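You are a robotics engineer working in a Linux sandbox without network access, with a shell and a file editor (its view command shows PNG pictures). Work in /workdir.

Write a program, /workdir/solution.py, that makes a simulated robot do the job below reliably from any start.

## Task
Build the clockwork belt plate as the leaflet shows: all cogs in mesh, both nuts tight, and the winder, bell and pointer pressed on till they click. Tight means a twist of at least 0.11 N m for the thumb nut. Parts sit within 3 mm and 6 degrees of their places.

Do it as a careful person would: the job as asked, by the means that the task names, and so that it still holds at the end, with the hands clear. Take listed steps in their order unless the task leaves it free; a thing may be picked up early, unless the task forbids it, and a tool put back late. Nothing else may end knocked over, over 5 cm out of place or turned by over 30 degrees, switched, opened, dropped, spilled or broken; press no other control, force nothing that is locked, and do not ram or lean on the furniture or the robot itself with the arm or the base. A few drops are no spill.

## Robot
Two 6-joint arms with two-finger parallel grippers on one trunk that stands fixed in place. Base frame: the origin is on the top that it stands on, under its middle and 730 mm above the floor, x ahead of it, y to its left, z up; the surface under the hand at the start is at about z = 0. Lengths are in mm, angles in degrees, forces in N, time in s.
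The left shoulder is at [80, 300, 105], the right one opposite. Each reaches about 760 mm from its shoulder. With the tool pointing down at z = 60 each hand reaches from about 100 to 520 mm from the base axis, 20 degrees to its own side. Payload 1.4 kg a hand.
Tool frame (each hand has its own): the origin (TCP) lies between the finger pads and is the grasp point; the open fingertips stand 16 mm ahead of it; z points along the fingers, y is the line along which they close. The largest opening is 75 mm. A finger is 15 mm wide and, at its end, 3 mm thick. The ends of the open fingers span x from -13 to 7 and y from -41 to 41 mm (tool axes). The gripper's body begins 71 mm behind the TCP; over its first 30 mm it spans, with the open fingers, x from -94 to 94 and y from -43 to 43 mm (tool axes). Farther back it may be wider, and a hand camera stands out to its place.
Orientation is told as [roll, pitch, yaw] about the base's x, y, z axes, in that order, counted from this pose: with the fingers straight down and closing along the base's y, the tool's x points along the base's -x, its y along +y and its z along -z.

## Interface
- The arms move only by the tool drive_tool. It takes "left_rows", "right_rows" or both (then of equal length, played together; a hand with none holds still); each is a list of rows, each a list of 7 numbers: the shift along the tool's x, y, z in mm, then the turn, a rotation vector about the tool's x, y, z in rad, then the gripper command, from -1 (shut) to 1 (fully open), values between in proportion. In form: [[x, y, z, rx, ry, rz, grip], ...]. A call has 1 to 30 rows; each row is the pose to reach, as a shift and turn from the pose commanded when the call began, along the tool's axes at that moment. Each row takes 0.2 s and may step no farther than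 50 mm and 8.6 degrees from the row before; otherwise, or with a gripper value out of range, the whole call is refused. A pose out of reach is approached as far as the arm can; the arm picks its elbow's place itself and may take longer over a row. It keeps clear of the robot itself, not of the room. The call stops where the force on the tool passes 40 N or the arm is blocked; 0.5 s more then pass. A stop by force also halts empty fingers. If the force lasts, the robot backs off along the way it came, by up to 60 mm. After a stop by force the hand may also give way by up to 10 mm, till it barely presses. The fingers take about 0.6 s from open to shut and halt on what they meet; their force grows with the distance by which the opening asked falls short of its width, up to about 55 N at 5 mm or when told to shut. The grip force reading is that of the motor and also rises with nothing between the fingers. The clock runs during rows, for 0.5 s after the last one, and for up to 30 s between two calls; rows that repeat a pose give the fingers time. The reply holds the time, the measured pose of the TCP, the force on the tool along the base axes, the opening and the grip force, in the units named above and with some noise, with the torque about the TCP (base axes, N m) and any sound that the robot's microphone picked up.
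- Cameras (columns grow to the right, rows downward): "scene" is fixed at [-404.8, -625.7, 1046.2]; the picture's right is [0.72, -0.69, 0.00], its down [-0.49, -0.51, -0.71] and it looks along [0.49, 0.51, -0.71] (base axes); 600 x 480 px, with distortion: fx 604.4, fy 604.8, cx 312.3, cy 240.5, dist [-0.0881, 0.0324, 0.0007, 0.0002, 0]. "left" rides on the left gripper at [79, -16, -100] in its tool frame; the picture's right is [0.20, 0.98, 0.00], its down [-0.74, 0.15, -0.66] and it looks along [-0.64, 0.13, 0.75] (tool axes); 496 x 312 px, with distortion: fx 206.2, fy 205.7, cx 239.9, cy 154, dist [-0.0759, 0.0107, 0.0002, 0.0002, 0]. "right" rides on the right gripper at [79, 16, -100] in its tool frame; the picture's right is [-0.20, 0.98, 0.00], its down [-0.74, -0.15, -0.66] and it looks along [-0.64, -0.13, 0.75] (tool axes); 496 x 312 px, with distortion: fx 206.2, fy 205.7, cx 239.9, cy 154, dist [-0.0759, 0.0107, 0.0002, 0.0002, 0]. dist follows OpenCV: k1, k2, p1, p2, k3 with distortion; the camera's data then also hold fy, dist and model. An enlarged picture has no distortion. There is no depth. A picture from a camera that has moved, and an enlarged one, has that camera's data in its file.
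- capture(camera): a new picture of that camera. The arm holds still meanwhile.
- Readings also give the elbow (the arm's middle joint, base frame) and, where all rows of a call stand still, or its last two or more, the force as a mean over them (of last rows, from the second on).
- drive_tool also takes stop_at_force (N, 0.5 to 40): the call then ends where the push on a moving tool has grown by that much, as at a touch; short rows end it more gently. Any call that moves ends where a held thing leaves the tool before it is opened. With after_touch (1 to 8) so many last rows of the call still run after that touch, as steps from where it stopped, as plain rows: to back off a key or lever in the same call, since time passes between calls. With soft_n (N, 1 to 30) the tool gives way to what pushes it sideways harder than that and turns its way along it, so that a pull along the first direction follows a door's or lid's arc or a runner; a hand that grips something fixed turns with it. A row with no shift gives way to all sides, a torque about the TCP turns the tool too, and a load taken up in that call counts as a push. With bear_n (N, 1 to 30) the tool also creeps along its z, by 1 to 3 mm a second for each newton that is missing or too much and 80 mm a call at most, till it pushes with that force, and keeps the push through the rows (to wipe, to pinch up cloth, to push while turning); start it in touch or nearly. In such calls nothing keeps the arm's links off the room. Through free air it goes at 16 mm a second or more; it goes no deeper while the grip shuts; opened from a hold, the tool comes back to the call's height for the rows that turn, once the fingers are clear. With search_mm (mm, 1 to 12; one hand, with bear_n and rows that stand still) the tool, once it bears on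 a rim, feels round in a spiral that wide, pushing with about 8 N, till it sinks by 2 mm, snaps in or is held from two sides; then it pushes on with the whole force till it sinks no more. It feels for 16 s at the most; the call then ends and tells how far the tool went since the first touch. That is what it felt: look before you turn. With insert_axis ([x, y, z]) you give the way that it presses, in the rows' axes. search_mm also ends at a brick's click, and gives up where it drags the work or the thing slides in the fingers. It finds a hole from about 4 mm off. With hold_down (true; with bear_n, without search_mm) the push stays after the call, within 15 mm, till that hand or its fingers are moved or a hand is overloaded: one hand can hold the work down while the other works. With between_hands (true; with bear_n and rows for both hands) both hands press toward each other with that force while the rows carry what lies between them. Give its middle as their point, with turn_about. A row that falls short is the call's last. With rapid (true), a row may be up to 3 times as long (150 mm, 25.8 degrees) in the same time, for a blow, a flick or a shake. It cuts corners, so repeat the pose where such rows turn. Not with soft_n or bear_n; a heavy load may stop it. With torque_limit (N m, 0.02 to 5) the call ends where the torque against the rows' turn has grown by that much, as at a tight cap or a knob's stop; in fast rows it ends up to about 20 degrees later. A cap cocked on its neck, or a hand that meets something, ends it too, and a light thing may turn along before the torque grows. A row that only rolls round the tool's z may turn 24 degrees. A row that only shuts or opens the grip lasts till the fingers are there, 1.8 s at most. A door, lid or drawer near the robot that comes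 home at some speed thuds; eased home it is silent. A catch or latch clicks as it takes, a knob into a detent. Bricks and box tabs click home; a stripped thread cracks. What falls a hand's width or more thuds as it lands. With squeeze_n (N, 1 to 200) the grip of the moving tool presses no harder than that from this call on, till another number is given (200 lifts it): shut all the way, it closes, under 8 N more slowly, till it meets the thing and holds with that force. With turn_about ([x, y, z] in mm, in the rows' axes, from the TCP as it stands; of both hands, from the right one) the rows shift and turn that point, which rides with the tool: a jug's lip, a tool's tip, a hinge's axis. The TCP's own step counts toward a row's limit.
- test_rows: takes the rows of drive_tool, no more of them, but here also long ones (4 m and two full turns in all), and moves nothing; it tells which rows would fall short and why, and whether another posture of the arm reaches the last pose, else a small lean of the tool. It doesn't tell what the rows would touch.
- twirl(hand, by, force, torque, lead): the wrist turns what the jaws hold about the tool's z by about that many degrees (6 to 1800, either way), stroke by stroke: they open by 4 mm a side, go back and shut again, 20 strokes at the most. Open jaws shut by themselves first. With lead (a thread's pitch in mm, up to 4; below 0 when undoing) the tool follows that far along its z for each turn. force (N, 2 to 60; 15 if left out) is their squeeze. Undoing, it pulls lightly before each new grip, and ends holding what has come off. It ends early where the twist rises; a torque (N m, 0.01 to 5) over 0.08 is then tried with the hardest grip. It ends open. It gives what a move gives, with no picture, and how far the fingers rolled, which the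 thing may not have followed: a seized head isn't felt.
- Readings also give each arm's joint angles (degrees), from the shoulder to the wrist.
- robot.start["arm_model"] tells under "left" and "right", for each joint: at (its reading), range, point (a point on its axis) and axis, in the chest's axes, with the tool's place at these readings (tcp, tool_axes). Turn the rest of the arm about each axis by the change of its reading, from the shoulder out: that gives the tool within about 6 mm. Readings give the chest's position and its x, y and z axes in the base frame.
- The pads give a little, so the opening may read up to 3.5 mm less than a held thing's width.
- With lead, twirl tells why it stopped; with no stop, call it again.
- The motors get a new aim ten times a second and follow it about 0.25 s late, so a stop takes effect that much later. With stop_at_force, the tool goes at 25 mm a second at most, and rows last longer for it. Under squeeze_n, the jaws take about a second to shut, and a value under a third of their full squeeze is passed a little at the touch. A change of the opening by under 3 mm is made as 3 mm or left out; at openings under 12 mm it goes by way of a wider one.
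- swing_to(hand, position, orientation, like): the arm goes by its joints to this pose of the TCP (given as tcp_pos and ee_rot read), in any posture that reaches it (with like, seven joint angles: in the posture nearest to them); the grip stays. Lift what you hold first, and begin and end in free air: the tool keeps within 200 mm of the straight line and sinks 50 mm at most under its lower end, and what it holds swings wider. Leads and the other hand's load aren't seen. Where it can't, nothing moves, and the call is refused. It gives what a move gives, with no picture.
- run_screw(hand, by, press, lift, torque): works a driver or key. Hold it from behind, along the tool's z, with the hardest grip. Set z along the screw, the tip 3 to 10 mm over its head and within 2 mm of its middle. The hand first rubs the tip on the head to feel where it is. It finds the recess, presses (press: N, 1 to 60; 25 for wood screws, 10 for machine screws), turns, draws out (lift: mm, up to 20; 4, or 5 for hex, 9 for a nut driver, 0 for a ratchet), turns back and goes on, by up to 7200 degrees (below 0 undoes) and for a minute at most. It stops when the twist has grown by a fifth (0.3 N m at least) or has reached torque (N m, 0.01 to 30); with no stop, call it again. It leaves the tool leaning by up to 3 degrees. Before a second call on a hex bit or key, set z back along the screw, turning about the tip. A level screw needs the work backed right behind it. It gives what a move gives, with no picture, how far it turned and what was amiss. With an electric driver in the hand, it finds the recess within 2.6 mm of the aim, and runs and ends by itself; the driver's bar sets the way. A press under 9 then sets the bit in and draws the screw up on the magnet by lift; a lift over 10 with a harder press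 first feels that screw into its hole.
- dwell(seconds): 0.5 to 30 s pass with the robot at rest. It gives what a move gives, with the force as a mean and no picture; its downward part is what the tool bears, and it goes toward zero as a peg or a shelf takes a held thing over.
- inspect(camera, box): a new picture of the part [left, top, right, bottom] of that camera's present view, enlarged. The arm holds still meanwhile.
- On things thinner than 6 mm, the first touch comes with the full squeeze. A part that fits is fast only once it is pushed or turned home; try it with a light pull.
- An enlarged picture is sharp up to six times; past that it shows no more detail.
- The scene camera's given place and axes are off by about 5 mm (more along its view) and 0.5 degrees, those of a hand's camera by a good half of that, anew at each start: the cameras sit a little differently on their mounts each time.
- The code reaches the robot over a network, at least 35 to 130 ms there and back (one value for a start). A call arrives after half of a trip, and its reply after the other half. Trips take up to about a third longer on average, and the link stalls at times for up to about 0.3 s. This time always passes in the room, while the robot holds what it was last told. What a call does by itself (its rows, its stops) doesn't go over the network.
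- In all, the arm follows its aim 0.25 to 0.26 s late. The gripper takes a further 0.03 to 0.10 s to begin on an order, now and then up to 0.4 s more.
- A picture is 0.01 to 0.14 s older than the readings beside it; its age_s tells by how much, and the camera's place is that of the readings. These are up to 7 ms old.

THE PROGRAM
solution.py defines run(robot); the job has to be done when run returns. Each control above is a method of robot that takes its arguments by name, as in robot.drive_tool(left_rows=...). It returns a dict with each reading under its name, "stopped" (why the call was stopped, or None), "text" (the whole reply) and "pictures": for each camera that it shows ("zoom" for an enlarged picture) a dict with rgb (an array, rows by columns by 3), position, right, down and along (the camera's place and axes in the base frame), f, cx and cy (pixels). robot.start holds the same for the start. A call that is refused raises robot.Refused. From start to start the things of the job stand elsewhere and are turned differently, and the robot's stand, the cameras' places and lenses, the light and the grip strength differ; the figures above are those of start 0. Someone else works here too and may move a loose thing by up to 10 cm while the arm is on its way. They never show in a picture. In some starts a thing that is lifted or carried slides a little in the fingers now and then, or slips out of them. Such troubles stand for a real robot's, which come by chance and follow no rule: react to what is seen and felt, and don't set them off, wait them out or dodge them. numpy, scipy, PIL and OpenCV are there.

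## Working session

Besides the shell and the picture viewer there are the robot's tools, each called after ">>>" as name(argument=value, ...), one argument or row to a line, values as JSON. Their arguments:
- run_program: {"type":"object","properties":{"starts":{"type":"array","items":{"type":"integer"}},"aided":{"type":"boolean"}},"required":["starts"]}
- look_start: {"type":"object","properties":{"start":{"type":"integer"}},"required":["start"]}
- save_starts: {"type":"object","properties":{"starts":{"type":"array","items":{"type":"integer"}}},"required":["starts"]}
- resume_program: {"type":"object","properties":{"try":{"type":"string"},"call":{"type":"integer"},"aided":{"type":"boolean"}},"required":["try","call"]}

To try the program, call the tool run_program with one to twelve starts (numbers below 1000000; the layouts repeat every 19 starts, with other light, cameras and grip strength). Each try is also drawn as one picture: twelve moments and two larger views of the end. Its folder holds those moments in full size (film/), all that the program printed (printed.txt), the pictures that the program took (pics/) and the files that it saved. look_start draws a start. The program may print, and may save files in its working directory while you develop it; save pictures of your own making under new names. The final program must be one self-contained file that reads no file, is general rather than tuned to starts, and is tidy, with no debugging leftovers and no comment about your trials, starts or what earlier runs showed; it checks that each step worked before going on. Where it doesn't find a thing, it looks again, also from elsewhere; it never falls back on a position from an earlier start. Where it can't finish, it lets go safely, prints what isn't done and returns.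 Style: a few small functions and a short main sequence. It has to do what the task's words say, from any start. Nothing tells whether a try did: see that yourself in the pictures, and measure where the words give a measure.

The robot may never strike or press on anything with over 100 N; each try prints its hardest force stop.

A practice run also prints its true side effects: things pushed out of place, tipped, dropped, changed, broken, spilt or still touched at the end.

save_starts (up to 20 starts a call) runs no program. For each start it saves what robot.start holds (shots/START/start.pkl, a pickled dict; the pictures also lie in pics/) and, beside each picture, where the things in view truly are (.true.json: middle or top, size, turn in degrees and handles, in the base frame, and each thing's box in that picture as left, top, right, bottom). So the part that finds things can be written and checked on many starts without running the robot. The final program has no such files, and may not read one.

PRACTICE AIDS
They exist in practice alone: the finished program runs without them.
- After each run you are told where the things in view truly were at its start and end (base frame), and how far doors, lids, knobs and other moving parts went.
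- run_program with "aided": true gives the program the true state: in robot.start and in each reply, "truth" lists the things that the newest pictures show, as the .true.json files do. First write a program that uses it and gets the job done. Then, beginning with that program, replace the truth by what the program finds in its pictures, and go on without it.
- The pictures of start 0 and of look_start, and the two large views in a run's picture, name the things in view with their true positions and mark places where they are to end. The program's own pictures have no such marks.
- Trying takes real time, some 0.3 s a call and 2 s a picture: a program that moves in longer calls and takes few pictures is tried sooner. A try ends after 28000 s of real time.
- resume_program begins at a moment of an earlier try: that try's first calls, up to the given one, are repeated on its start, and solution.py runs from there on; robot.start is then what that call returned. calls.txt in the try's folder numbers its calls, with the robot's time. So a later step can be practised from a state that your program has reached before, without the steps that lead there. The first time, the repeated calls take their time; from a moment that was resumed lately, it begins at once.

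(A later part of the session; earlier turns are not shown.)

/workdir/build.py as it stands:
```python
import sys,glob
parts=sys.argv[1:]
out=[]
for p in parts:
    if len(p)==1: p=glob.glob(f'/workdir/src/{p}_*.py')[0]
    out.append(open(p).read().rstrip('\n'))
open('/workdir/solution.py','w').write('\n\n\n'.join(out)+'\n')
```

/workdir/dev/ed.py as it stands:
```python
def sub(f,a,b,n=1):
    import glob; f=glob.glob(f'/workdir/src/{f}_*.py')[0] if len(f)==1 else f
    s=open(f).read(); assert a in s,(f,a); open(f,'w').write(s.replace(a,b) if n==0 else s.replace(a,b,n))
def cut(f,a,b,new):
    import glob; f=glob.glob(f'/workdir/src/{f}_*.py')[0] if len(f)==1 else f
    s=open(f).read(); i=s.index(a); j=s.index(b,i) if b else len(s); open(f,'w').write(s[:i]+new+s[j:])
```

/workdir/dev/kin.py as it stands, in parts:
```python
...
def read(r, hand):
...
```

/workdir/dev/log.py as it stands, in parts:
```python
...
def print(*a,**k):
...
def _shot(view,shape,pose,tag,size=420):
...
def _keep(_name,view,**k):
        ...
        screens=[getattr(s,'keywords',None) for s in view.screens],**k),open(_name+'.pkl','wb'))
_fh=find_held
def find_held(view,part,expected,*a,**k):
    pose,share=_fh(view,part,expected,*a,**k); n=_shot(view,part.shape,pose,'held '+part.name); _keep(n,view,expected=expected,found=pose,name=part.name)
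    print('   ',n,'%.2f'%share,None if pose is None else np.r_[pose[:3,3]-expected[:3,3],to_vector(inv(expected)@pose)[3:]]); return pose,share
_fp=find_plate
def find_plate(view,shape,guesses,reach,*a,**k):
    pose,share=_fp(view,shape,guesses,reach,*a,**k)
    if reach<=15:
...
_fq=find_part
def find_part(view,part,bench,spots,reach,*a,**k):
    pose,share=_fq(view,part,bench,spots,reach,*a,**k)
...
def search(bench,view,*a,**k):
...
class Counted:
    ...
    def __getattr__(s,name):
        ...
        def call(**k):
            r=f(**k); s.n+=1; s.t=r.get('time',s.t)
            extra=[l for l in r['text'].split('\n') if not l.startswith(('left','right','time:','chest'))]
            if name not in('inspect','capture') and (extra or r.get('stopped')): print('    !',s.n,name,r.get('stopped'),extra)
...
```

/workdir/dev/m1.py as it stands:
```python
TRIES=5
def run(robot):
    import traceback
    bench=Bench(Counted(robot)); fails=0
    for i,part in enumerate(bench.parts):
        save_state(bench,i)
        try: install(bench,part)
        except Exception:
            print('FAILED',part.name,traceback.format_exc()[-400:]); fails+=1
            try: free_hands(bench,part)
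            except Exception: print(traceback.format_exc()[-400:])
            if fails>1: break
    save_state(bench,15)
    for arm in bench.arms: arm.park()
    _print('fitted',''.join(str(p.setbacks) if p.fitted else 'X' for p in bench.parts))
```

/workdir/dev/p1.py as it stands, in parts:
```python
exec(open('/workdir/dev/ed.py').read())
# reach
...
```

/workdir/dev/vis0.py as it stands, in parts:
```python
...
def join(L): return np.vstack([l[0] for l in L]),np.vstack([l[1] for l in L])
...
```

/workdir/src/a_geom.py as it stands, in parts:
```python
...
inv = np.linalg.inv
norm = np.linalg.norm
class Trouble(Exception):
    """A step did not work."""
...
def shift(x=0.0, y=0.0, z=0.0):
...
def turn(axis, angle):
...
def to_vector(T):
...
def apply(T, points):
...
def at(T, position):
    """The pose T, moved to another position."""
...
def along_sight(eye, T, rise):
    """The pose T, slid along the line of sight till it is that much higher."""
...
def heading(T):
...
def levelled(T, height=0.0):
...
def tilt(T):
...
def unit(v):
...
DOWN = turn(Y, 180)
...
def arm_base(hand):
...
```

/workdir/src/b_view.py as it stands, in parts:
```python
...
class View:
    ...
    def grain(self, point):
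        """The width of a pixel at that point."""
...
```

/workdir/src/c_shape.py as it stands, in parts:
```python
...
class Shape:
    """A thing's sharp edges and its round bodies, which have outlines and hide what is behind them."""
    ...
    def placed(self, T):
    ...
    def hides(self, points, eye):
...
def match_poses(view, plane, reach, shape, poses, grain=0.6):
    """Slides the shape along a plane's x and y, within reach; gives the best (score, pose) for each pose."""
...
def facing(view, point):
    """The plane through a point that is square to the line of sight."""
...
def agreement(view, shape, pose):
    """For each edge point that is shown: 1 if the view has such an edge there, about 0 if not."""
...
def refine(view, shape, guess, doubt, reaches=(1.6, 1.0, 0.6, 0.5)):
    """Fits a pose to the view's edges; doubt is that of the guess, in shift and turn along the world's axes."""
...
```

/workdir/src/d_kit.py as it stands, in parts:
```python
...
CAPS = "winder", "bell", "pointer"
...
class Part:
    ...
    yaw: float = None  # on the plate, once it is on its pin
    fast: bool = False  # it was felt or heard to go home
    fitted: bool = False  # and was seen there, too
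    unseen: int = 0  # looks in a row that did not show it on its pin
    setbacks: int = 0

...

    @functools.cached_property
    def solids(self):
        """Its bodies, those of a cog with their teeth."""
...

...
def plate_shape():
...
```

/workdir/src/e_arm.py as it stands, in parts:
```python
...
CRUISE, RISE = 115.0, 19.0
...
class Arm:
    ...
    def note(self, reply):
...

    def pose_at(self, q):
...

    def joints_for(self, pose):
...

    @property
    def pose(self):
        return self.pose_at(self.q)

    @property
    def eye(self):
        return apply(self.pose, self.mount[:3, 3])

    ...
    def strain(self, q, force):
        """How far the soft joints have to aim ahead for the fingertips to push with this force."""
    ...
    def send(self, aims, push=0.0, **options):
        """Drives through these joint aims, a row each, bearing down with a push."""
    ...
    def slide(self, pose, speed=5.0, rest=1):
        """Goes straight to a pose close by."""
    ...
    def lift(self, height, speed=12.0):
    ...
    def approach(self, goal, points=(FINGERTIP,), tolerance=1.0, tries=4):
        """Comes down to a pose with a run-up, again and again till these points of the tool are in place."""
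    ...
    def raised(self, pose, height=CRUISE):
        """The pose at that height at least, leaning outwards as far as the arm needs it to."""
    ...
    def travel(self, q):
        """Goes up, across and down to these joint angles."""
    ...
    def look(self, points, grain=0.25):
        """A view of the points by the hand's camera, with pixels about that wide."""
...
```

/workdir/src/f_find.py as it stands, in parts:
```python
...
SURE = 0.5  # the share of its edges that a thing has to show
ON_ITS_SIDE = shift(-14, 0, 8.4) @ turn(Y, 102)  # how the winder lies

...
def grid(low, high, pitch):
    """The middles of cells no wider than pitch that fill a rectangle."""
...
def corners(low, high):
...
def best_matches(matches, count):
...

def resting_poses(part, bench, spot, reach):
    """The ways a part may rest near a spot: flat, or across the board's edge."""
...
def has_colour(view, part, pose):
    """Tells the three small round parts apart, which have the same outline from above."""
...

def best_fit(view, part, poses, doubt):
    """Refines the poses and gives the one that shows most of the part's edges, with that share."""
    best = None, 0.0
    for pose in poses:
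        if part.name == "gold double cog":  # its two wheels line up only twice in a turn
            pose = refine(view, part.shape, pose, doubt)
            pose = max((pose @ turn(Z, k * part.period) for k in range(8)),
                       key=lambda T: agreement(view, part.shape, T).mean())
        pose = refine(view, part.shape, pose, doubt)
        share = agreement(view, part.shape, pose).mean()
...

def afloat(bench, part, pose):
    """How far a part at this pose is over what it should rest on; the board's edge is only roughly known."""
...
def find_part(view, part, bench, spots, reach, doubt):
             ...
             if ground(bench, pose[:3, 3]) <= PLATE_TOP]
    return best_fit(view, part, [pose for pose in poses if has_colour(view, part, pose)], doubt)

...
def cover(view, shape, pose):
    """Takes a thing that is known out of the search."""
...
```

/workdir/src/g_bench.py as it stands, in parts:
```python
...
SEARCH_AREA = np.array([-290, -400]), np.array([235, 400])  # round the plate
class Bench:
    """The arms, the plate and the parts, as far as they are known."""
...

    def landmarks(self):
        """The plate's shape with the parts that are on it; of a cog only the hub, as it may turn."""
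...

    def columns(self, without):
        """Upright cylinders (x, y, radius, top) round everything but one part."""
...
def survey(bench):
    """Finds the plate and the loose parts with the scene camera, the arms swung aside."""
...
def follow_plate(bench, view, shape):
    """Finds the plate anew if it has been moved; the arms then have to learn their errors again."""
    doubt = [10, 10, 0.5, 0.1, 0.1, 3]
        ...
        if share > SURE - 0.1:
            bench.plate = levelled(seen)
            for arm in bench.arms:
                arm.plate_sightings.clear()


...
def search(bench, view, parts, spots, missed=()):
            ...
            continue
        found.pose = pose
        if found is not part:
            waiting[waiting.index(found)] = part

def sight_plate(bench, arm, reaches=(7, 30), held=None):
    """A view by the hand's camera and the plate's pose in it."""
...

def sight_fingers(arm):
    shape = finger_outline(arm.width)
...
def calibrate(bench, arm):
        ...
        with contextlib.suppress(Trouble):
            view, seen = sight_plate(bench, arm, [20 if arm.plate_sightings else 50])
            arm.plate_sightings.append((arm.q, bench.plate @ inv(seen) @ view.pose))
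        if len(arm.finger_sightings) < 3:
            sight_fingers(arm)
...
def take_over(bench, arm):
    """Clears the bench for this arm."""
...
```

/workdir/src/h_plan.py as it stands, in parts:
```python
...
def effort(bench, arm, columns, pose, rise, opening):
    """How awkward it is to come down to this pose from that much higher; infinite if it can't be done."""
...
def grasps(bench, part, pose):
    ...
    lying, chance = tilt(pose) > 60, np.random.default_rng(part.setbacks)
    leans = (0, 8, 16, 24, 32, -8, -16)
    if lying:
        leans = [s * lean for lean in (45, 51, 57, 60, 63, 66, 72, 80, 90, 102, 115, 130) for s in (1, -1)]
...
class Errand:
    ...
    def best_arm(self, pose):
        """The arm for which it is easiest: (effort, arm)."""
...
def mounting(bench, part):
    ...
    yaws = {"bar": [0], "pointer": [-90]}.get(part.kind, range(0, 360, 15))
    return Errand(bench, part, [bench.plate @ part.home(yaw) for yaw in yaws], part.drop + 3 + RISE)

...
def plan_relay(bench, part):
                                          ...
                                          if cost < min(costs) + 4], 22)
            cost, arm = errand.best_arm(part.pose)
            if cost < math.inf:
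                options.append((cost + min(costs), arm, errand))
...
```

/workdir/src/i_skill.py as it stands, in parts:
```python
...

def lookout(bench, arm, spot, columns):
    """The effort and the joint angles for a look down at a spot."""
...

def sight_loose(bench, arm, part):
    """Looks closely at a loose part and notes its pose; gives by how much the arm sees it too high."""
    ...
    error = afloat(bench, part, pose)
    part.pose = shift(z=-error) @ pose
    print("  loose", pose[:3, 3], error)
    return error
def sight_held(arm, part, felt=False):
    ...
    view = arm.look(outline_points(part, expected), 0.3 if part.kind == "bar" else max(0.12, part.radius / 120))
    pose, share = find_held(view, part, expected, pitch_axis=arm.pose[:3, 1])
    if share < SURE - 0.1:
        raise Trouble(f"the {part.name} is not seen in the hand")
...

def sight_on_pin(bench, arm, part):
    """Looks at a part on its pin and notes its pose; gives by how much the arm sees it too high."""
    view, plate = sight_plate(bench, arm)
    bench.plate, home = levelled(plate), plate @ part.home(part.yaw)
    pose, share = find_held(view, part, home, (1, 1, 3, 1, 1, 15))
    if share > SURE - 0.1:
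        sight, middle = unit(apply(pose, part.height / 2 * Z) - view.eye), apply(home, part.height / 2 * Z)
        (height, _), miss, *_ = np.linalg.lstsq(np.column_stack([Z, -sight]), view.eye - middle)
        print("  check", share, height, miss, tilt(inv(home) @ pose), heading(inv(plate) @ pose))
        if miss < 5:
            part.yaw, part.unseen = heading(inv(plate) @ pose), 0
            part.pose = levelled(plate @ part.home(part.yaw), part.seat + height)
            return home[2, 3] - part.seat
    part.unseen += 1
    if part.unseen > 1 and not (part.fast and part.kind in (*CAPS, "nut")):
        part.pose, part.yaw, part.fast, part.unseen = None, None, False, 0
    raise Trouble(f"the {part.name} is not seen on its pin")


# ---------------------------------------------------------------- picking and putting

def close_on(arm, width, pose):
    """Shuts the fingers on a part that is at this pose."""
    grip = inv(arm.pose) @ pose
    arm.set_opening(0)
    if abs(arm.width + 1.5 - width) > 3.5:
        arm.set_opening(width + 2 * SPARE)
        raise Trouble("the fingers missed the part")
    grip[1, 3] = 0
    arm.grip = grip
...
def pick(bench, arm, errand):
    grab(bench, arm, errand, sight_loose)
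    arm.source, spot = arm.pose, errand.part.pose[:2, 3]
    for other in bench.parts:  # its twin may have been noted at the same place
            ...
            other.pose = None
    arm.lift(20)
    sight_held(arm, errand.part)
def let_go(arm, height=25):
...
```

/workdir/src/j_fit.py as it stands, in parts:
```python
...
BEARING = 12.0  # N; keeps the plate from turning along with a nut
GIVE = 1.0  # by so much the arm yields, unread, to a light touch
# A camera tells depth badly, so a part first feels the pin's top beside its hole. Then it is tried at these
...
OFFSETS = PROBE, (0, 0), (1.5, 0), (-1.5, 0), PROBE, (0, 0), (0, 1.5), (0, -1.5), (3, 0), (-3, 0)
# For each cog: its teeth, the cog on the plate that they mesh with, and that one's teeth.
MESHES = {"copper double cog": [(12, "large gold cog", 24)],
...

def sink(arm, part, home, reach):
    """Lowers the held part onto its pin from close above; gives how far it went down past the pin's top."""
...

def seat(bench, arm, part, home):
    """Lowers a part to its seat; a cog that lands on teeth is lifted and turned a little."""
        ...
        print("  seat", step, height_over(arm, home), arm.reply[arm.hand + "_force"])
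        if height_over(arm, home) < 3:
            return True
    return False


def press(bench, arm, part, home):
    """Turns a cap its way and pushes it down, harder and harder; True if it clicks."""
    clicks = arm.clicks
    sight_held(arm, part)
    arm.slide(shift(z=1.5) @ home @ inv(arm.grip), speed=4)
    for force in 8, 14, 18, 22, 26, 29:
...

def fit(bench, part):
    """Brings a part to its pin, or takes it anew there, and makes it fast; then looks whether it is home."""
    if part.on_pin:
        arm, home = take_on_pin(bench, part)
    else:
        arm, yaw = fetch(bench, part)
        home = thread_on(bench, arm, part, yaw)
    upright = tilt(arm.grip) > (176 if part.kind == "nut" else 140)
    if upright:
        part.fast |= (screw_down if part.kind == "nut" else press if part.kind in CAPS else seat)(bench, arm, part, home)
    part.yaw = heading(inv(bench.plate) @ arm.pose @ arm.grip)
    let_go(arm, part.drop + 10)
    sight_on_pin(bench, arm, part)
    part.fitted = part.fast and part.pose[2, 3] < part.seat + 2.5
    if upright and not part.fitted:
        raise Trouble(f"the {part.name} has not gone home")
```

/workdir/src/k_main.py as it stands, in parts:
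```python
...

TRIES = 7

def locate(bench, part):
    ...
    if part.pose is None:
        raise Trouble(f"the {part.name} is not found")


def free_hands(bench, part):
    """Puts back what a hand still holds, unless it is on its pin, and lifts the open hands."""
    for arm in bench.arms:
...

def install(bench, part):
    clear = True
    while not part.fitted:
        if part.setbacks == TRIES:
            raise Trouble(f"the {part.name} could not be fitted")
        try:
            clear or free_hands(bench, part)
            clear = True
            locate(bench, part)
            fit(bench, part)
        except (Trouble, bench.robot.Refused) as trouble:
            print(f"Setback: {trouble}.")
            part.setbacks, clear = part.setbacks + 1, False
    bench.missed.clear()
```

```bash
cd /workdir && cat > dev/p2.py <<'E'
exec(open('/workdir/dev/ed.py').read())
# ---- f_find
cut('f','def find_plate(','def resting_poses','''def clearest(view, shape, poses):
    """The pose that shows most of the shape's edges, and that share of them."""
    return max(((pose, agreement(view, shape, pose).mean()) for pose in poses), key=lambda fit: fit[1], default=(None, 0))


def find_plate(view, shape, guesses, reach, yaws, doubt):
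    """The plate's pose near one of the guesses, and the share of its edges that is seen."""
    matches = []
    for guess in guesses:
        plane = guess @ shift(z=30) if reach > 15 else facing(view, apply(guess, 30 * Z))
        matches += match_poses(view, plane, reach, shape, [guess @ turn(Z, yaw) for yaw in yaws], 0.7)
    if reach > 15:
        return find_plate(view, shape, best_matches(matches, 2), 8, np.arange(-2, 2.1, 0.5), doubt)
    return clearest(view, shape, [refine(view, shape, best_matches(matches, 1)[0], doubt, PLATE_REACHES)])


def regain_plate(view, shape, guess):
    """The same for a hand's camera whose own pose is far off."""
    guesses = [along_sight(view.eye, guess, rise) for rise in (-11, 0, 11)]
    searches = [(guess, guess @ shift(z=30))] + [(pose, facing(view, apply(pose, 30 * Z))) for pose in guesses]
    poses = []
    for pose, plane in searches:
        poses += best_matches(match_poses(view, plane, 45, shape, [pose @ turn(Z, yaw) for yaw in range(-8, 9, 2)], 1), 2)
    doubt = [10, 10, 10, 4, 4, 4]
    return clearest(view, shape, [refine(view, shape, pose, doubt, (4, 4, 3, 3) + PLATE_REACHES) for pose in poses])


''')
sub('f','''ON_ITS_SIDE =''','''PLATE_REACHES = 2.5, 2, 1.5, 1, 0.7, 0.6
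ON_ITS_SIDE =''')
cut('f','def best_fit(','def afloat','''def best_fit(view, part, poses, doubt):
    """Refines the poses and gives the one that shows most of the part's edges, with that share."""
    if part.name == "gold double cog":  # its two wheels line up only twice in a turn
        poses = [refine(view, part.shape, pose, doubt) for pose in poses]
        poses = [clearest(view, part.shape, [pose @ turn(Z, k * part.period) for k in range(8)])[0] for pose in poses]
    return clearest(view, part.shape, [refine(view, part.shape, pose, doubt) for pose in poses])


''')
sub('f','''def find_part(''','''def can_rest(part, pose):
    """A part that is aslant lies across the board's edge, with one side on the table."""
    posture = ON_ITS_SIDE if part.kind == "winder" else np.eye(4)
    return tilt(pose @ inv(posture)) < 8 or apply(pose, part.hull)[:, 2].min() < 4.5


def find_part(''')
sub('f','''    return best_fit(view, part, [pose for pose in poses if has_colour(view, part, pose)], doubt)''',
'''    return best_fit(view, part, [pose for pose in poses if can_rest(part, pose) and has_colour(view, part, pose)], doubt)''')
cut('f','def find_held(',None,'''def find_near(view, part, guesses, reach, doubt):
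    """The pose of a part that is close to one of the guesses, and the share of its edges that is seen."""
    yaws, matches = np.arange(-2, 3) * part.yaw_step if part.period else [0], []
    for guess in guesses:
        plane = facing(view, apply(guess, part.height / 2 * Z))
        matches += match_poses(view, plane, reach, part.shape, [guess @ turn(Z, yaw) for yaw in yaws], 0.4)
    return best_fit(view, part, best_matches(matches, 3), doubt)


def onto_pin(eye, part, pose, home):
    """Slides a pose along the line of sight to its pin; gives its height over its home and how far it misses."""
    middle = apply(pose, part.height / 2 * Z)
    ways = np.column_stack([np.r_[Z, 0], np.r_[unit(eye - middle), 0.25]])
    gap = np.r_[middle - apply(home, part.height / 2 * Z), 0]
    runs = np.linalg.lstsq(ways, gap, rcond=None)[0]
    return runs[0], norm(ways @ runs - gap)
''')
# ---- d_kit
sub('d','''    fitted: bool = False  # and was seen there, too
    unseen: int = 0  # looks in a row that did not show it on its pin
''','''    fitted: bool = False
''')
sub('d','fast: bool = False  # it was felt or heard to go home','fast: bool = False  # it has clicked or come tight')
# ---- g_bench
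cut('g','    def landmarks(self):','    def columns','''    def note(self, part, pose):
        """Notes where a loose part is; whatever else was noted there was a mistake."""
        for other in self.parts:
            if other.pose is not None and not other.on_pin and norm((other.pose - pose)[:2, 3]) < 12:
                other.pose = None
        part.pose = pose

    def landmarks(self, without=None):
        """The plate's shape with the parts that are on it; of a cog only the hub, as it may turn."""
        shape = plate_shape()
        for part in self.parts:
            if part.fitted:
                edges = part.shape.edges
                edges = edges[norm(edges[:, :2], axis=1) < 8.1] if part.kind == "cog" else edges
                shape += Shape([edges], part.solids).placed(part.home(part.yaw))
            elif part.on_pin and part is not without:
                shape += Shape([], [(*solid[:4], False) for solid in part.solids]).placed(part.home(part.yaw))
        return shape

''')
sub('g','''    """Finds the plate anew if it has been moved; the arms then have to learn their errors again."""''','''    """Finds the plate anew if it has been moved."""''')
sub('g','''            bench.plate = levelled(seen)
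            for arm in bench.arms:
                arm.plate_sightings.clear()
''','''            bench.plate = levelled(seen)
''')
sub('g','''        found.pose = pose
        if found is not part:''','''        bench.note(found, pose)
        if found is not part:''')
cut('g','def sight_plate(','def sight_fingers','''def screen(view, shape, pose):
    """Tells a view what a thing at this pose hides."""
    solid = shape.placed(inv(view.pose) @ pose)
    view.screens.append(lambda points: solid.hides(points, np.zeros(3)))


def sight_plate(bench, arm, held=None):
    """A view by the hand's camera and the plate's pose in it."""
    shape = bench.landmarks(held)
    view = arm.look(apply(bench.plate, shape.edges[:, :3]), 0.33)
    if held:
        screen(view, Shape([], held.solids), arm.pose @ arm.grip)
    pose, share = find_plate(view, shape, [bench.plate], 7, [0], [3, 3, 3, 0.5, 0.5, 0.7])
    if share < SURE - 0.05:
        pose, share = clearest(view, shape, [pose, regain_plate(view, shape, bench.plate)[0]])
    bench.plate_lost = share < SURE - 0.2
    if bench.plate_lost:
        raise Trouble("the plate is not seen")
    return view, pose


''')
sub('g','''            view, seen = sight_plate(bench, arm, [20 if arm.plate_sightings else 50])
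            arm.plate_sightings.append((arm.q, bench.plate @ inv(seen) @ view.pose))
''','''            view, seen = sight_plate(bench, arm)
            if agreement(view, bench.landmarks(), seen).mean() > SURE - 0.05:
                arm.plate_sightings.append((arm.q, bench.plate @ inv(seen) @ view.pose))
''')
# ---- h_plan
sub('h','''    leans = (0, 8, 16, 24, 32, -8, -16)
''','''    leans = (0,) if part.kind == "nut" and part.on_pin else (0, 8, 16, 24, 32, -8, -16)
''')
# ---- i_skill
cut('i','def lookout(','def sight_loose','''def look_round(bench, spot):
    """Takes a hand's camera to one look down at a spot after the other, the easiest first; yields the arm."""
    columns, options = bench.columns(None), []
    for arm, yaw in itertools.product(bench.arms, (0, 55, -55, 100, -100)):
        x, y, _ = spot - arm_base(arm.hand)
        q = arm.raised(shift(*spot[:2]) @ turn(Z, math.degrees(math.atan2(y, x)) + yaw) @ DOWN)
        cost = effort(bench, arm, columns, arm.pose_at(q), 0, 75) + 0.01 * math.hypot(x, y) + 4 * arm.parked
        options.append((cost, q, arm))
    for cost, q, arm in sorted(options, key=lambda option: option[0]):
        if cost < math.inf:
            take_over(bench, arm)
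            arm.opening = 75.0
            arm.travel(q)
            yield arm


def sweep(bench, part):
    """Looks for a part with the hands' cameras, first where the scene camera sees worst."""
    starts = [spot for name, spot in bench.missed if name == part.name] or [arm_base("left")]
    spots = [apply(bench.board, spot) for spot in grid(*SEARCH_AREA, 135)]
    for spot in sorted(spots, key=lambda spot: norm(spot - starts[-1])):
        for arm in itertools.islice(look_round(bench, spot), 1):
            view = arm.look(spot + corners([-130, -130, 0], [130, 130, 30]), 0.5)
            cover(view, bench.landmarks(), bench.plate)
            for other in bench.parts:
                if other.pose is not None and not other.on_pin and view.grain(other.pose[:3, 3]) > 0.1:
                    cover(view, other.shape, other.pose)
            search(bench, view, [other for other in bench.parts if other.pose is None and not other.on_pin],
                   [spot + near for near in grid([-130, -130], [130, 130], 90)])
        if part.pose is not None:
            return


''')
sub('i','''    part.pose = shift(z=-error) @ pose
''','''    bench.note(part, shift(z=-error) @ pose)
''')
sub('i','''    pose, share = find_held(view, part, expected, pitch_axis=arm.pose[:3, 1])
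''','''    guesses = [at(turn(arm.pose[:3, 1], pitch) @ expected, expected[:3, 3]) for pitch in (-9, 0, 9)]
    pose, share = find_near(view, part, guesses, 8, (3, 3, 3, 4, 4, 15))
''')
cut('i','def sight_on_pin(','# ---------------------------------------------------------------- picking','''def sight_on_pin(bench, arm, part):
    """Looks at a part on its pin and notes its pose; gives by how much the arm sees it too high."""
    view, plate = sight_plate(bench, arm)
    bench.plate, home = levelled(plate), plate @ part.home(part.yaw)
    screen(view, bench.landmarks(part), plate)
    guesses = [shift(z=height) @ home for height in np.arange(0, part.drop, 4)]
    pose, share = find_near(view, part, guesses, 3, (0.7, 0.7, 3, 1, 1, 15))
    height, miss = onto_pin(view.eye, part, pose, home)
    print("  check", share, height, miss, tilt(inv(home) @ pose), heading(inv(plate) @ pose))
    if share < SURE - 0.1 or miss > 2.2 or height < -4:
        raise Trouble(f"the {part.name} is not seen on its pin")
    part.yaw = heading(inv(plate) @ pose)
    part.pose = levelled(plate @ part.home(part.yaw), part.seat + height)
    return home[2, 3] - part.seat


def confirm(bench, part, arms=()):
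    """Looks whether a part is home, from where these arms stand and then from other sides; or takes it for lost."""
    for arm in itertools.chain(arms, itertools.islice(look_round(bench, part.pose[:3, 3]), 3)):
        with contextlib.suppress(Trouble):
            sight_on_pin(bench, arm, part)
            part.fitted = part.pose[2, 3] < part.seat + (4 if part.kind in CAPS else 3) and not part.needs_force
            return
    part.fitted = part.fast
    if not part.fitted and not bench.plate_lost:
        part.pose = part.yaw = None


''')
sub('d','''    @functools.cached_property
    def solids''','''    @property
    def needs_force(self):
        return self.kind in (*CAPS, "nut") and not self.fast

    @functools.cached_property
    def solids''')
cut('i','''    arm.source, spot = arm.pose''','''    arm.lift(20)''','''    arm.source = arm.pose
''')
# ---- j_fit
cut('j','GIVE = 1.0','# For each cog','''# A part that misses its pin is tried at these offsets, along and across the line of sight.
OFFSETS = (0, 0), (0, 0), (1.2, 0), (-1.2, 0), (0, 1.2), (0, -1.2), (0, 0)
''')
cut('j','def sink(','def seat(','''def sink(arm, part, home):
    """Lowers the held part onto its pin from close above, with a light push and, if that is not enough, a wiggle."""
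    goal = shift(z=part.drop) @ home @ inv(arm.grip)
    holes = [apply(arm.grip, y * Y) for y in ((-76, 76) if part.kind == "bar" else (0,))]
    arm.approach(shift(z=3.5) @ goal, holes, 0.8, 3)
    arm.slide(shift(z=-3) @ goal, speed=3)
    arm.send([arm.aim] * 4, push=[2, 4, 5, 5])
    depths = [part.drop - height_over(arm, home)]
    if depths[-1] < (4 if part.kind == "nut" else 6):
        ring = [arm.aim + arm.strain(arm.aim, apply(turn(Z, angle), 1.5 * X)) for angle in range(0, 540, 45)]
        arm.send(ring + [arm.aim] * 2, push=5)
        depths.append(part.drop - height_over(arm, home))
    arm.slide(shift(z=-9 if depths[-1] > 4 and part.kind != "nut" else -4) @ goal, speed=3)
    print("  depth", np.array(depths), part.drop - height_over(arm, home), (arm.pose @ arm.grip - home)[:2, 3])


def sight_both(bench, arm, part, yaw, felt):
    """Looks at the held part and at the plate; gives the yaw that the part is to have and its home, as seen."""
    before = arm.grip
    sight_held(arm, part, felt)
    _, plate = sight_plate(bench, arm, held=part)
    bench.plate = levelled(plate)
    yaw = meshing_yaw(bench, part, yaw + heading(inv(before) @ arm.grip) * (part.kind == "cog"))
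    return yaw, plate @ part.home(yaw)


def has_entered(arm, part, home):
    """Whether the held part, as just seen, is on its pin; that, or its touch on the pin's top, corrects its pose."""
    pose = arm.pose @ arm.grip
    height, miss = onto_pin(arm.eye, part, pose, home)
    depth, rough_depth = part.drop - height, part.drop - height_over(arm, home)
    print("  entry", depth, rough_depth, miss, tilt(inv(home) @ pose))
    if miss < 1.6 and rough_depth > 2 and depth > {"nut": 3, "bar": 7}.get(part.kind, 5.5) \\
            and (part.kind != "bar" or tilt(inv(home) @ pose) < 3):
        arm.grip = inv(arm.pose) @ home @ shift(z=height) @ turn(Z, heading(inv(home) @ pose))
        return True
    if abs(rough_depth) < 4 and part.kind != "bar":
        arm.grip = inv(arm.pose) @ along_sight(arm.eye, pose, 0.7 * (rough_depth - 0.3))
    return False


def thread_on(bench, arm, part, yaw):
    """Carries a held part over its pin and starts it on it; gives its home as the arm sees it."""
    def over(height):
        return shift(z=part.drop + height) @ bench.plate @ part.home(yaw) @ inv(arm.grip)

    yaw = meshing_yaw(bench, part, yaw)
    arm.travel(arm.joints_for(over(20)))
    for attempt, offset in enumerate(OFFSETS):
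        arm.approach(over(8), tries=1)
        yaw, home = sight_both(bench, arm, part, yaw, felt=0 < attempt < 6)
        sight = unit((home[:3, 3] - arm.eye) * [1, 1, 0])
        sink(arm, part, shift(*offset @ np.array([sight, np.cross(Z, sight)])) @ home)
        part.yaw, part.pose = yaw, bench.plate @ part.home(yaw)
        yaw, home = sight_both(bench, arm, part, yaw, felt=False)
        if has_entered(arm, part, home):
            return home
        part.yaw = None
        arm.lift(19)
    raise Trouble(f"the {part.name} does not go on its pin")


''')
sub('j','''        if height_over(arm, home) < 3:
            return True
    return False
''','''        if height_over(arm, home) < 3:
            return
''')
sub('j','''    clicks = arm.clicks
    sight_held(arm, part)
''','''    clicks = arm.clicks
''')
sub('j','''    cost, arm = errand.best_arm(part.pose)
    error = grab''','''    _, arm = errand.best_arm(part.pose)
    error = grab''')
cut('j','def fit(',None,'''def fit(bench, part):
    """Brings a part to its pin, or takes it anew there, and makes it fast; then looks whether it is home."""
    if part.on_pin:
        square = True
        arm, home = take_on_pin(bench, part)
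    else:
        arm, yaw = fetch(bench, part)
        home = thread_on(bench, arm, part, yaw)
        square = part.kind != "winder" and tilt(arm.grip) > (176 if part.kind == "nut" else 140)
    if square and part.kind in (*CAPS, "nut"):
        part.fast |= (screw_down if part.kind == "nut" else press)(bench, arm, part, home)
    elif square:
        seat(bench, arm, part, home)
    part.yaw = heading(inv(bench.plate) @ arm.pose @ arm.grip)
    let_go(arm, part.drop + 10)
    confirm(bench, part, [arm])
    if not part.fitted and (square or not part.on_pin):
        raise Trouble(f"the {part.name} has not gone home")
''')
# ---- k_main
sub('k','TRIES = 7','TRIES = 12')
sub('k','''        raise Trouble(f"the {part.name} is not found")
''','''        raise Trouble(f"the {part.name} is not found")
    twin = next((other for other in bench.parts if other.name == part.name and other is not part), part)
    if twin.pose is not None and not twin.on_pin and twin.pose[1, 3] > part.pose[1, 3]:
        part.pose, twin.pose = twin.pose, part.pose  # the one farther left goes on the left post
''')
cut('k','def install(',None,'''def install(bench, part):
    """Fits a part; after a setback it frees the hands, looks how things stand and goes on from there."""
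    in_doubt = False
    while not part.fitted:
        try:
            if in_doubt:
                free_hands(bench, part)
                if part.on_pin:
                    confirm(bench, part)
            else:
                locate(bench, part)
                fit(bench, part)
            in_doubt = False
        except (Trouble, bench.robot.Refused) as trouble:
            print(f"Setback: {trouble}.")
            part.setbacks, in_doubt = part.setbacks + 1, True
            if part.setbacks == TRIES:
                raise Trouble(f"the {part.name} could not be fitted") from trouble
    bench.missed.clear()
    for arm in bench.arms:
        arm.stops = 0
''')
E
python3 dev/p2.py && python3 - <<'E'
exec(open('/workdir/dev/ed.py').read())
f='/workdir/dev/log.py'
cut(f,'_fh=find_held','_fp=find_plate','''_fh=find_near
def find_near(view,part,guesses,reach,*a,**k):
    expected=guesses[1 if reach>5 else 0]
    pose,share=_fh(view,part,guesses,reach,*a,**k); n=_shot(view,part.shape,pose,('held ' if reach>5 else 'pin ')+part.name); _keep(n,view,expected=expected,found=pose,name=part.name)
    print('   ',n,'%.2f'%share,None if pose is None else np.r_[pose[:3,3]-expected[:3,3],to_vector(inv(expected)@pose)[3:]]); return pose,share
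_rp=regain_plate
def regain_plate(view,shape,guess):
    pose,share=_rp(view,shape,guess); n=_shot(view,shape,pose,'regain'); print('   ',n,'%.2f'%share,to_vector(pose)); return pose,share
''')
sub(f,"if not l.startswith(('left','right','time:','chest'))]","if not l.startswith(('left','right','time:','chest','stops so far','stopped in'))]")
E
cat dev/undef.py; python3 build.py src/*.py dev/log.py dev/m1.py && python3 dev/undef.py
```

```text
import dis,builtins,types
src=open('/workdir/solution.py').read(); code=compile(src,'s','exec'); g={}; exec(code,g); used=set()
def walk(c):
    for i in dis.get_instructions(c):
        if i.opname in('LOAD_GLOBAL','LOAD_NAME'):
            used.add(i.argval)
            if i.opname=='LOAD_GLOBAL' and i.argval not in g and not hasattr(builtins,i.argval): print('undefined',i.argval,c.co_name)
    for k in c.co_consts:
        if isinstance(k,types.CodeType): walk(k)
walk(code); print('unused',[k for k in g if k not in used and not k.startswith('__')])
unused ['load_state', 'truth', 'run']
```

```bash
cd /workdir && for d in runs/026_*; do grep -B1 "press 8" $d/log.txt | grep held_butter | sed 's/  */ /g'; done; for d in runs/026_*; do grep -A4 "held_butter" $d/log.txt | grep -A1 -B1 check | grep check | sed 's/  */ /g' | tail -1 | cut -c1-140; done; ./lg.sh 026_start31 "== step 10" "== step 12" | grep -v "gap\|twist\|plate\|! " | head -60
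```

```text
 v174_held_butterfly_winder 0.77 [-0.53 -0.13 0.45 -1.79 0.2 -0.28]
 v230_held_butterfly_winder 0.72 [-0.07 -0.26 0.24 -0.37 -0. -0.07]
 v232_held_butterfly_winder 0.78 [-2.65 0.85 -0.61 0.05 0.05 0.53]
 v205_held_butterfly_winder 0.74 [-1.64 -1.68 -0.38 0.36 -0.2 -0.8 ]
 v258_held_butterfly_winder 0.67 [-1.28 -1.06 -0.48 -0.18 0.04 -0.16]
 v164_held_butterfly_winder 0.76 [-1.33 0.95 0.3 0.13 0.15 0.24]
 check 0.6891885 0.5933775258056899 [0.] 0.6981273806565018 -0.11800439122943915
 check 0.70883656 0.7108382227076896 [0.01] 0.7987069301028112 -0.42974927341271874
 check 0.77266556 0.3430536454474017 [0.] 1.1395158738353475 1.629560582742823
 check 0.70577216 0.5906730077425795 [0.02] 0.7384922621907956 0.16913208154626594
 check 0.6607933 0.7764718791876537 [0.] 1.1570385737156181 0.34100670154837776
 check 0.67484903 0.6989594086624745 [0.02] 1.1261425199699309 2.021732734604969
 check 0.6322122 0.5995601933089875 [0.05] 1.261011876698737 0.5577642407407369
== step 10 thumb nut: call 595 2478 s sim 886
thumb nut [183.38 -150.26 -0.56] left 3.29
 v157_loose_thumb_nut 0.86 [178.4 -151.29 4.15] 0.6
 loose [178.58 -151.32 3.94] 0.0
 v158_held_thumb_nut 0.75 [0.13 0.21 0.88 -0.16 0.2 0.12]
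 v159_held_thumb_nut 0.69 [-0.31 0.1 0.55 -0.09 -0.33 -0.91]
 depth 6.5 2.06 [0.41 -0.54]
 v161_held_thumb_nut 0.69 [0.73 -0.19 -1.09 0.17 0.03 0.06]
 depth 9 5.86 [-0.08 0.32]
 stroke 3.30 -103.57 1562.19 0.01
 stroke 108.04 -100.41 1353.72 0.03
 stroke 107.86 -100.78 1145.06 -0.01
 stroke 108.25 -100.53 936.27 0.05
 stroke 108.02 -100.59 727.65 0.03
 stroke 108.46 -100.54 518.64 0.05
 stroke 108.62 -99.74 310.27 0.03
 stroke 108.31 -100.28 101.67 0.05
 stroke 108.57 -100.43 -107.32 0.08
 stroke 107.84 -101.24 -316.41 0.07
 stroke 108.60 -109.87 -534.89 0.07
 stroke 107.98 73.34 -569.54 0.42
 v175_held_thumb_nut 0.68 [-0.27 -0.65 0.58 0.06 -0.73 -0.05]
 check 0.67 -0.61 [0.] 0.72 -35.16
== step 11 thumb nut: call 724 3349 s sim 1103
thumb nut [479.4 175.18 8.76] left 5.33
 v176_loose_thumb_nut 0.86 [479.84 175.05 8.32] 0.6
 loose [479.75 175. 8.29] -0.71
 v177_held_thumb_nut 0.80 [1.53 -2.34 1.94 -0.1 -0.6 -0.02]
 v178_held_thumb_nut 0.61 [0.03 0.19 -0.45 0.27 0.26 1.35]
 depth 6.5 1.69 [-0.72 0.15]
 v180_held_thumb_nut 0.60 [0.09 0.27 -0.51 0.15 0.1 -0.71]
 depth 9 0.31 [1.01 -0.67]
 v182_held_thumb_nut 0.64 [0.09 0.22 -0.38 0.09 0.01 -0.02]
 depth 9 0.82 [-0.02 -0.06]
 v184_held_thumb_nut 0.60 [0.09 0.16 -0.33 0.04 0.15 -0.03]
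 depth 9 0.74 [1.49 -0.74]
 v186_held_thumb_nut 0.60 [0.14 0.32 -0.44 -0.25 0.03 3.42]
 depth 6.5 0.56 [0.92 -1.21]
 v188_held_thumb_nut 0.64 [-0.12 -0.21 0.34 -0.12 0.06 -1.65]
 depth 9 0.51 [1.37 -0.86]
 v190_held_thumb_nut 0.65 [-0.14 -0.27 0.41 0.2 -0.11 -0.03]
 depth 9 1.59 [-0.12 -0.51]
 v192_held_thumb_nut 0.63 [-0.05 -0.13 0.25 -0.18 -0.05 0.05]
 depth 9 1.71 [0.2 -0.34]
 v194_held_thumb_nut 0.62 [-0.16 -0.38 0.5 0.18 0.17 -0.08]
 depth 9 1.30 [0.7 -0.19]
 v196_held_thumb_nut 0.61 [-0.11 -0.28 0.48 -0.08 -0.08 0.04]
 depth 9 1.38 [0.19 -0.46]
Setback: the thumb nut does not go on its pin.
thumb nut [482.33 172.91 8.52] left 6.96
 v198_loose_thumb_nut 0.86 [480.84 173.46 9.97] 0.7
 loose [481.03 173.4 9.97] 0.97
 v199_held_thumb_nut 0.77 [0.99 -1.41 -0.45 0.33 -0.2 -1.2]
 v200_held_thumb_nut 0.66 [-0.06 -0.14 -0.32 0.74 -0.1 0.08]
 depth 6.5 -0.18 [-0.27 -0.9]
 v202_held_thumb_nut 0.68 [0.71 0.4 1.12 0. 0.16 0.03]
 depth 9 0.66 [-0.11 -0.87]
 v204_held_thumb_nut 0.65 [0.66 0.36 1.08 -0.01 -0.07 -0.01]
 depth 9 0.68 [0.1 0.07]
 v206_held_thumb_nut 0.63 [0.62 0.35 1.06 -0.03 -0.04 -0.]
```

```bash
cd /workdir && python3 - <<'E'
exec(open('/workdir/dev/ed.py').read())
sub('i','''    arm.source = arm.pose
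''','''    arm.source, errand.part.pose = arm.pose, None
''')
sub('j','''    arm.travel(arm.joints_for(over(20)))''','''    arm.travel(arm.joints_for(over(7 + RISE)))''')
sub('j','arm.approach(over(8), tries=1)','arm.approach(over(7), tries=1)')
sub('h','part.drop + 3 + RISE)','part.drop + 7 + RISE)')
sub('j','''        part.yaw, part.pose = yaw, bench.plate @ part.home(yaw)
        yaw, home = sight_both(bench, arm, part, yaw, felt=False)
        if has_entered(arm, part, home):
            return home
        part.yaw = None
''','''        yaw, home = sight_both(bench, arm, part, yaw, felt=False)
        if has_entered(arm, part, home):
            part.yaw, part.pose = yaw, bench.plate @ part.home(yaw)
            return home
''')
E
cat > dev/x7.py <<'E'
TRIES=3
def run(robot):
    import traceback
    bench = Bench(Counted(robot)); survey(bench)
    for arm in bench.arms:
        with contextlib.suppress(Trouble): take_over(bench, arm)
    k=int(abs(robot.start['pictures']['scene']['position'][0]) * 10) % 3
    for i in [[10,12],[0,11,14],[1,10,7]][k]:
        part = bench.parts[i]; print('== step',i,part.name,time.time()-_T0)
        try:
            if part.kind!='nut': install(bench,part); continue
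            locate(bench, part)
            arm, yaw = fetch(bench, part)
            for n in range(3):
                thread_on(bench,arm,part,yaw); print('NUT IN')
                if n<2: arm.lift(19); print(arm.reply[arm.hand+'_force']); part.yaw=None
            let_go(arm, part.drop + 10); confirm(bench,part,[arm])
        except Exception:
            print('FAILED', part.name, traceback.format_exc()[-900:]); free_hands(bench, part)
    _print('fitted',''.join(str(p.setbacks) if p.fitted else '.' for p in bench.parts))
E
python3 build.py src/*.py dev/log.py dev/x7.py && python3 dev/undef.py
```

```text
unused ['save_state', 'load_state', 'truth', 'run']
```

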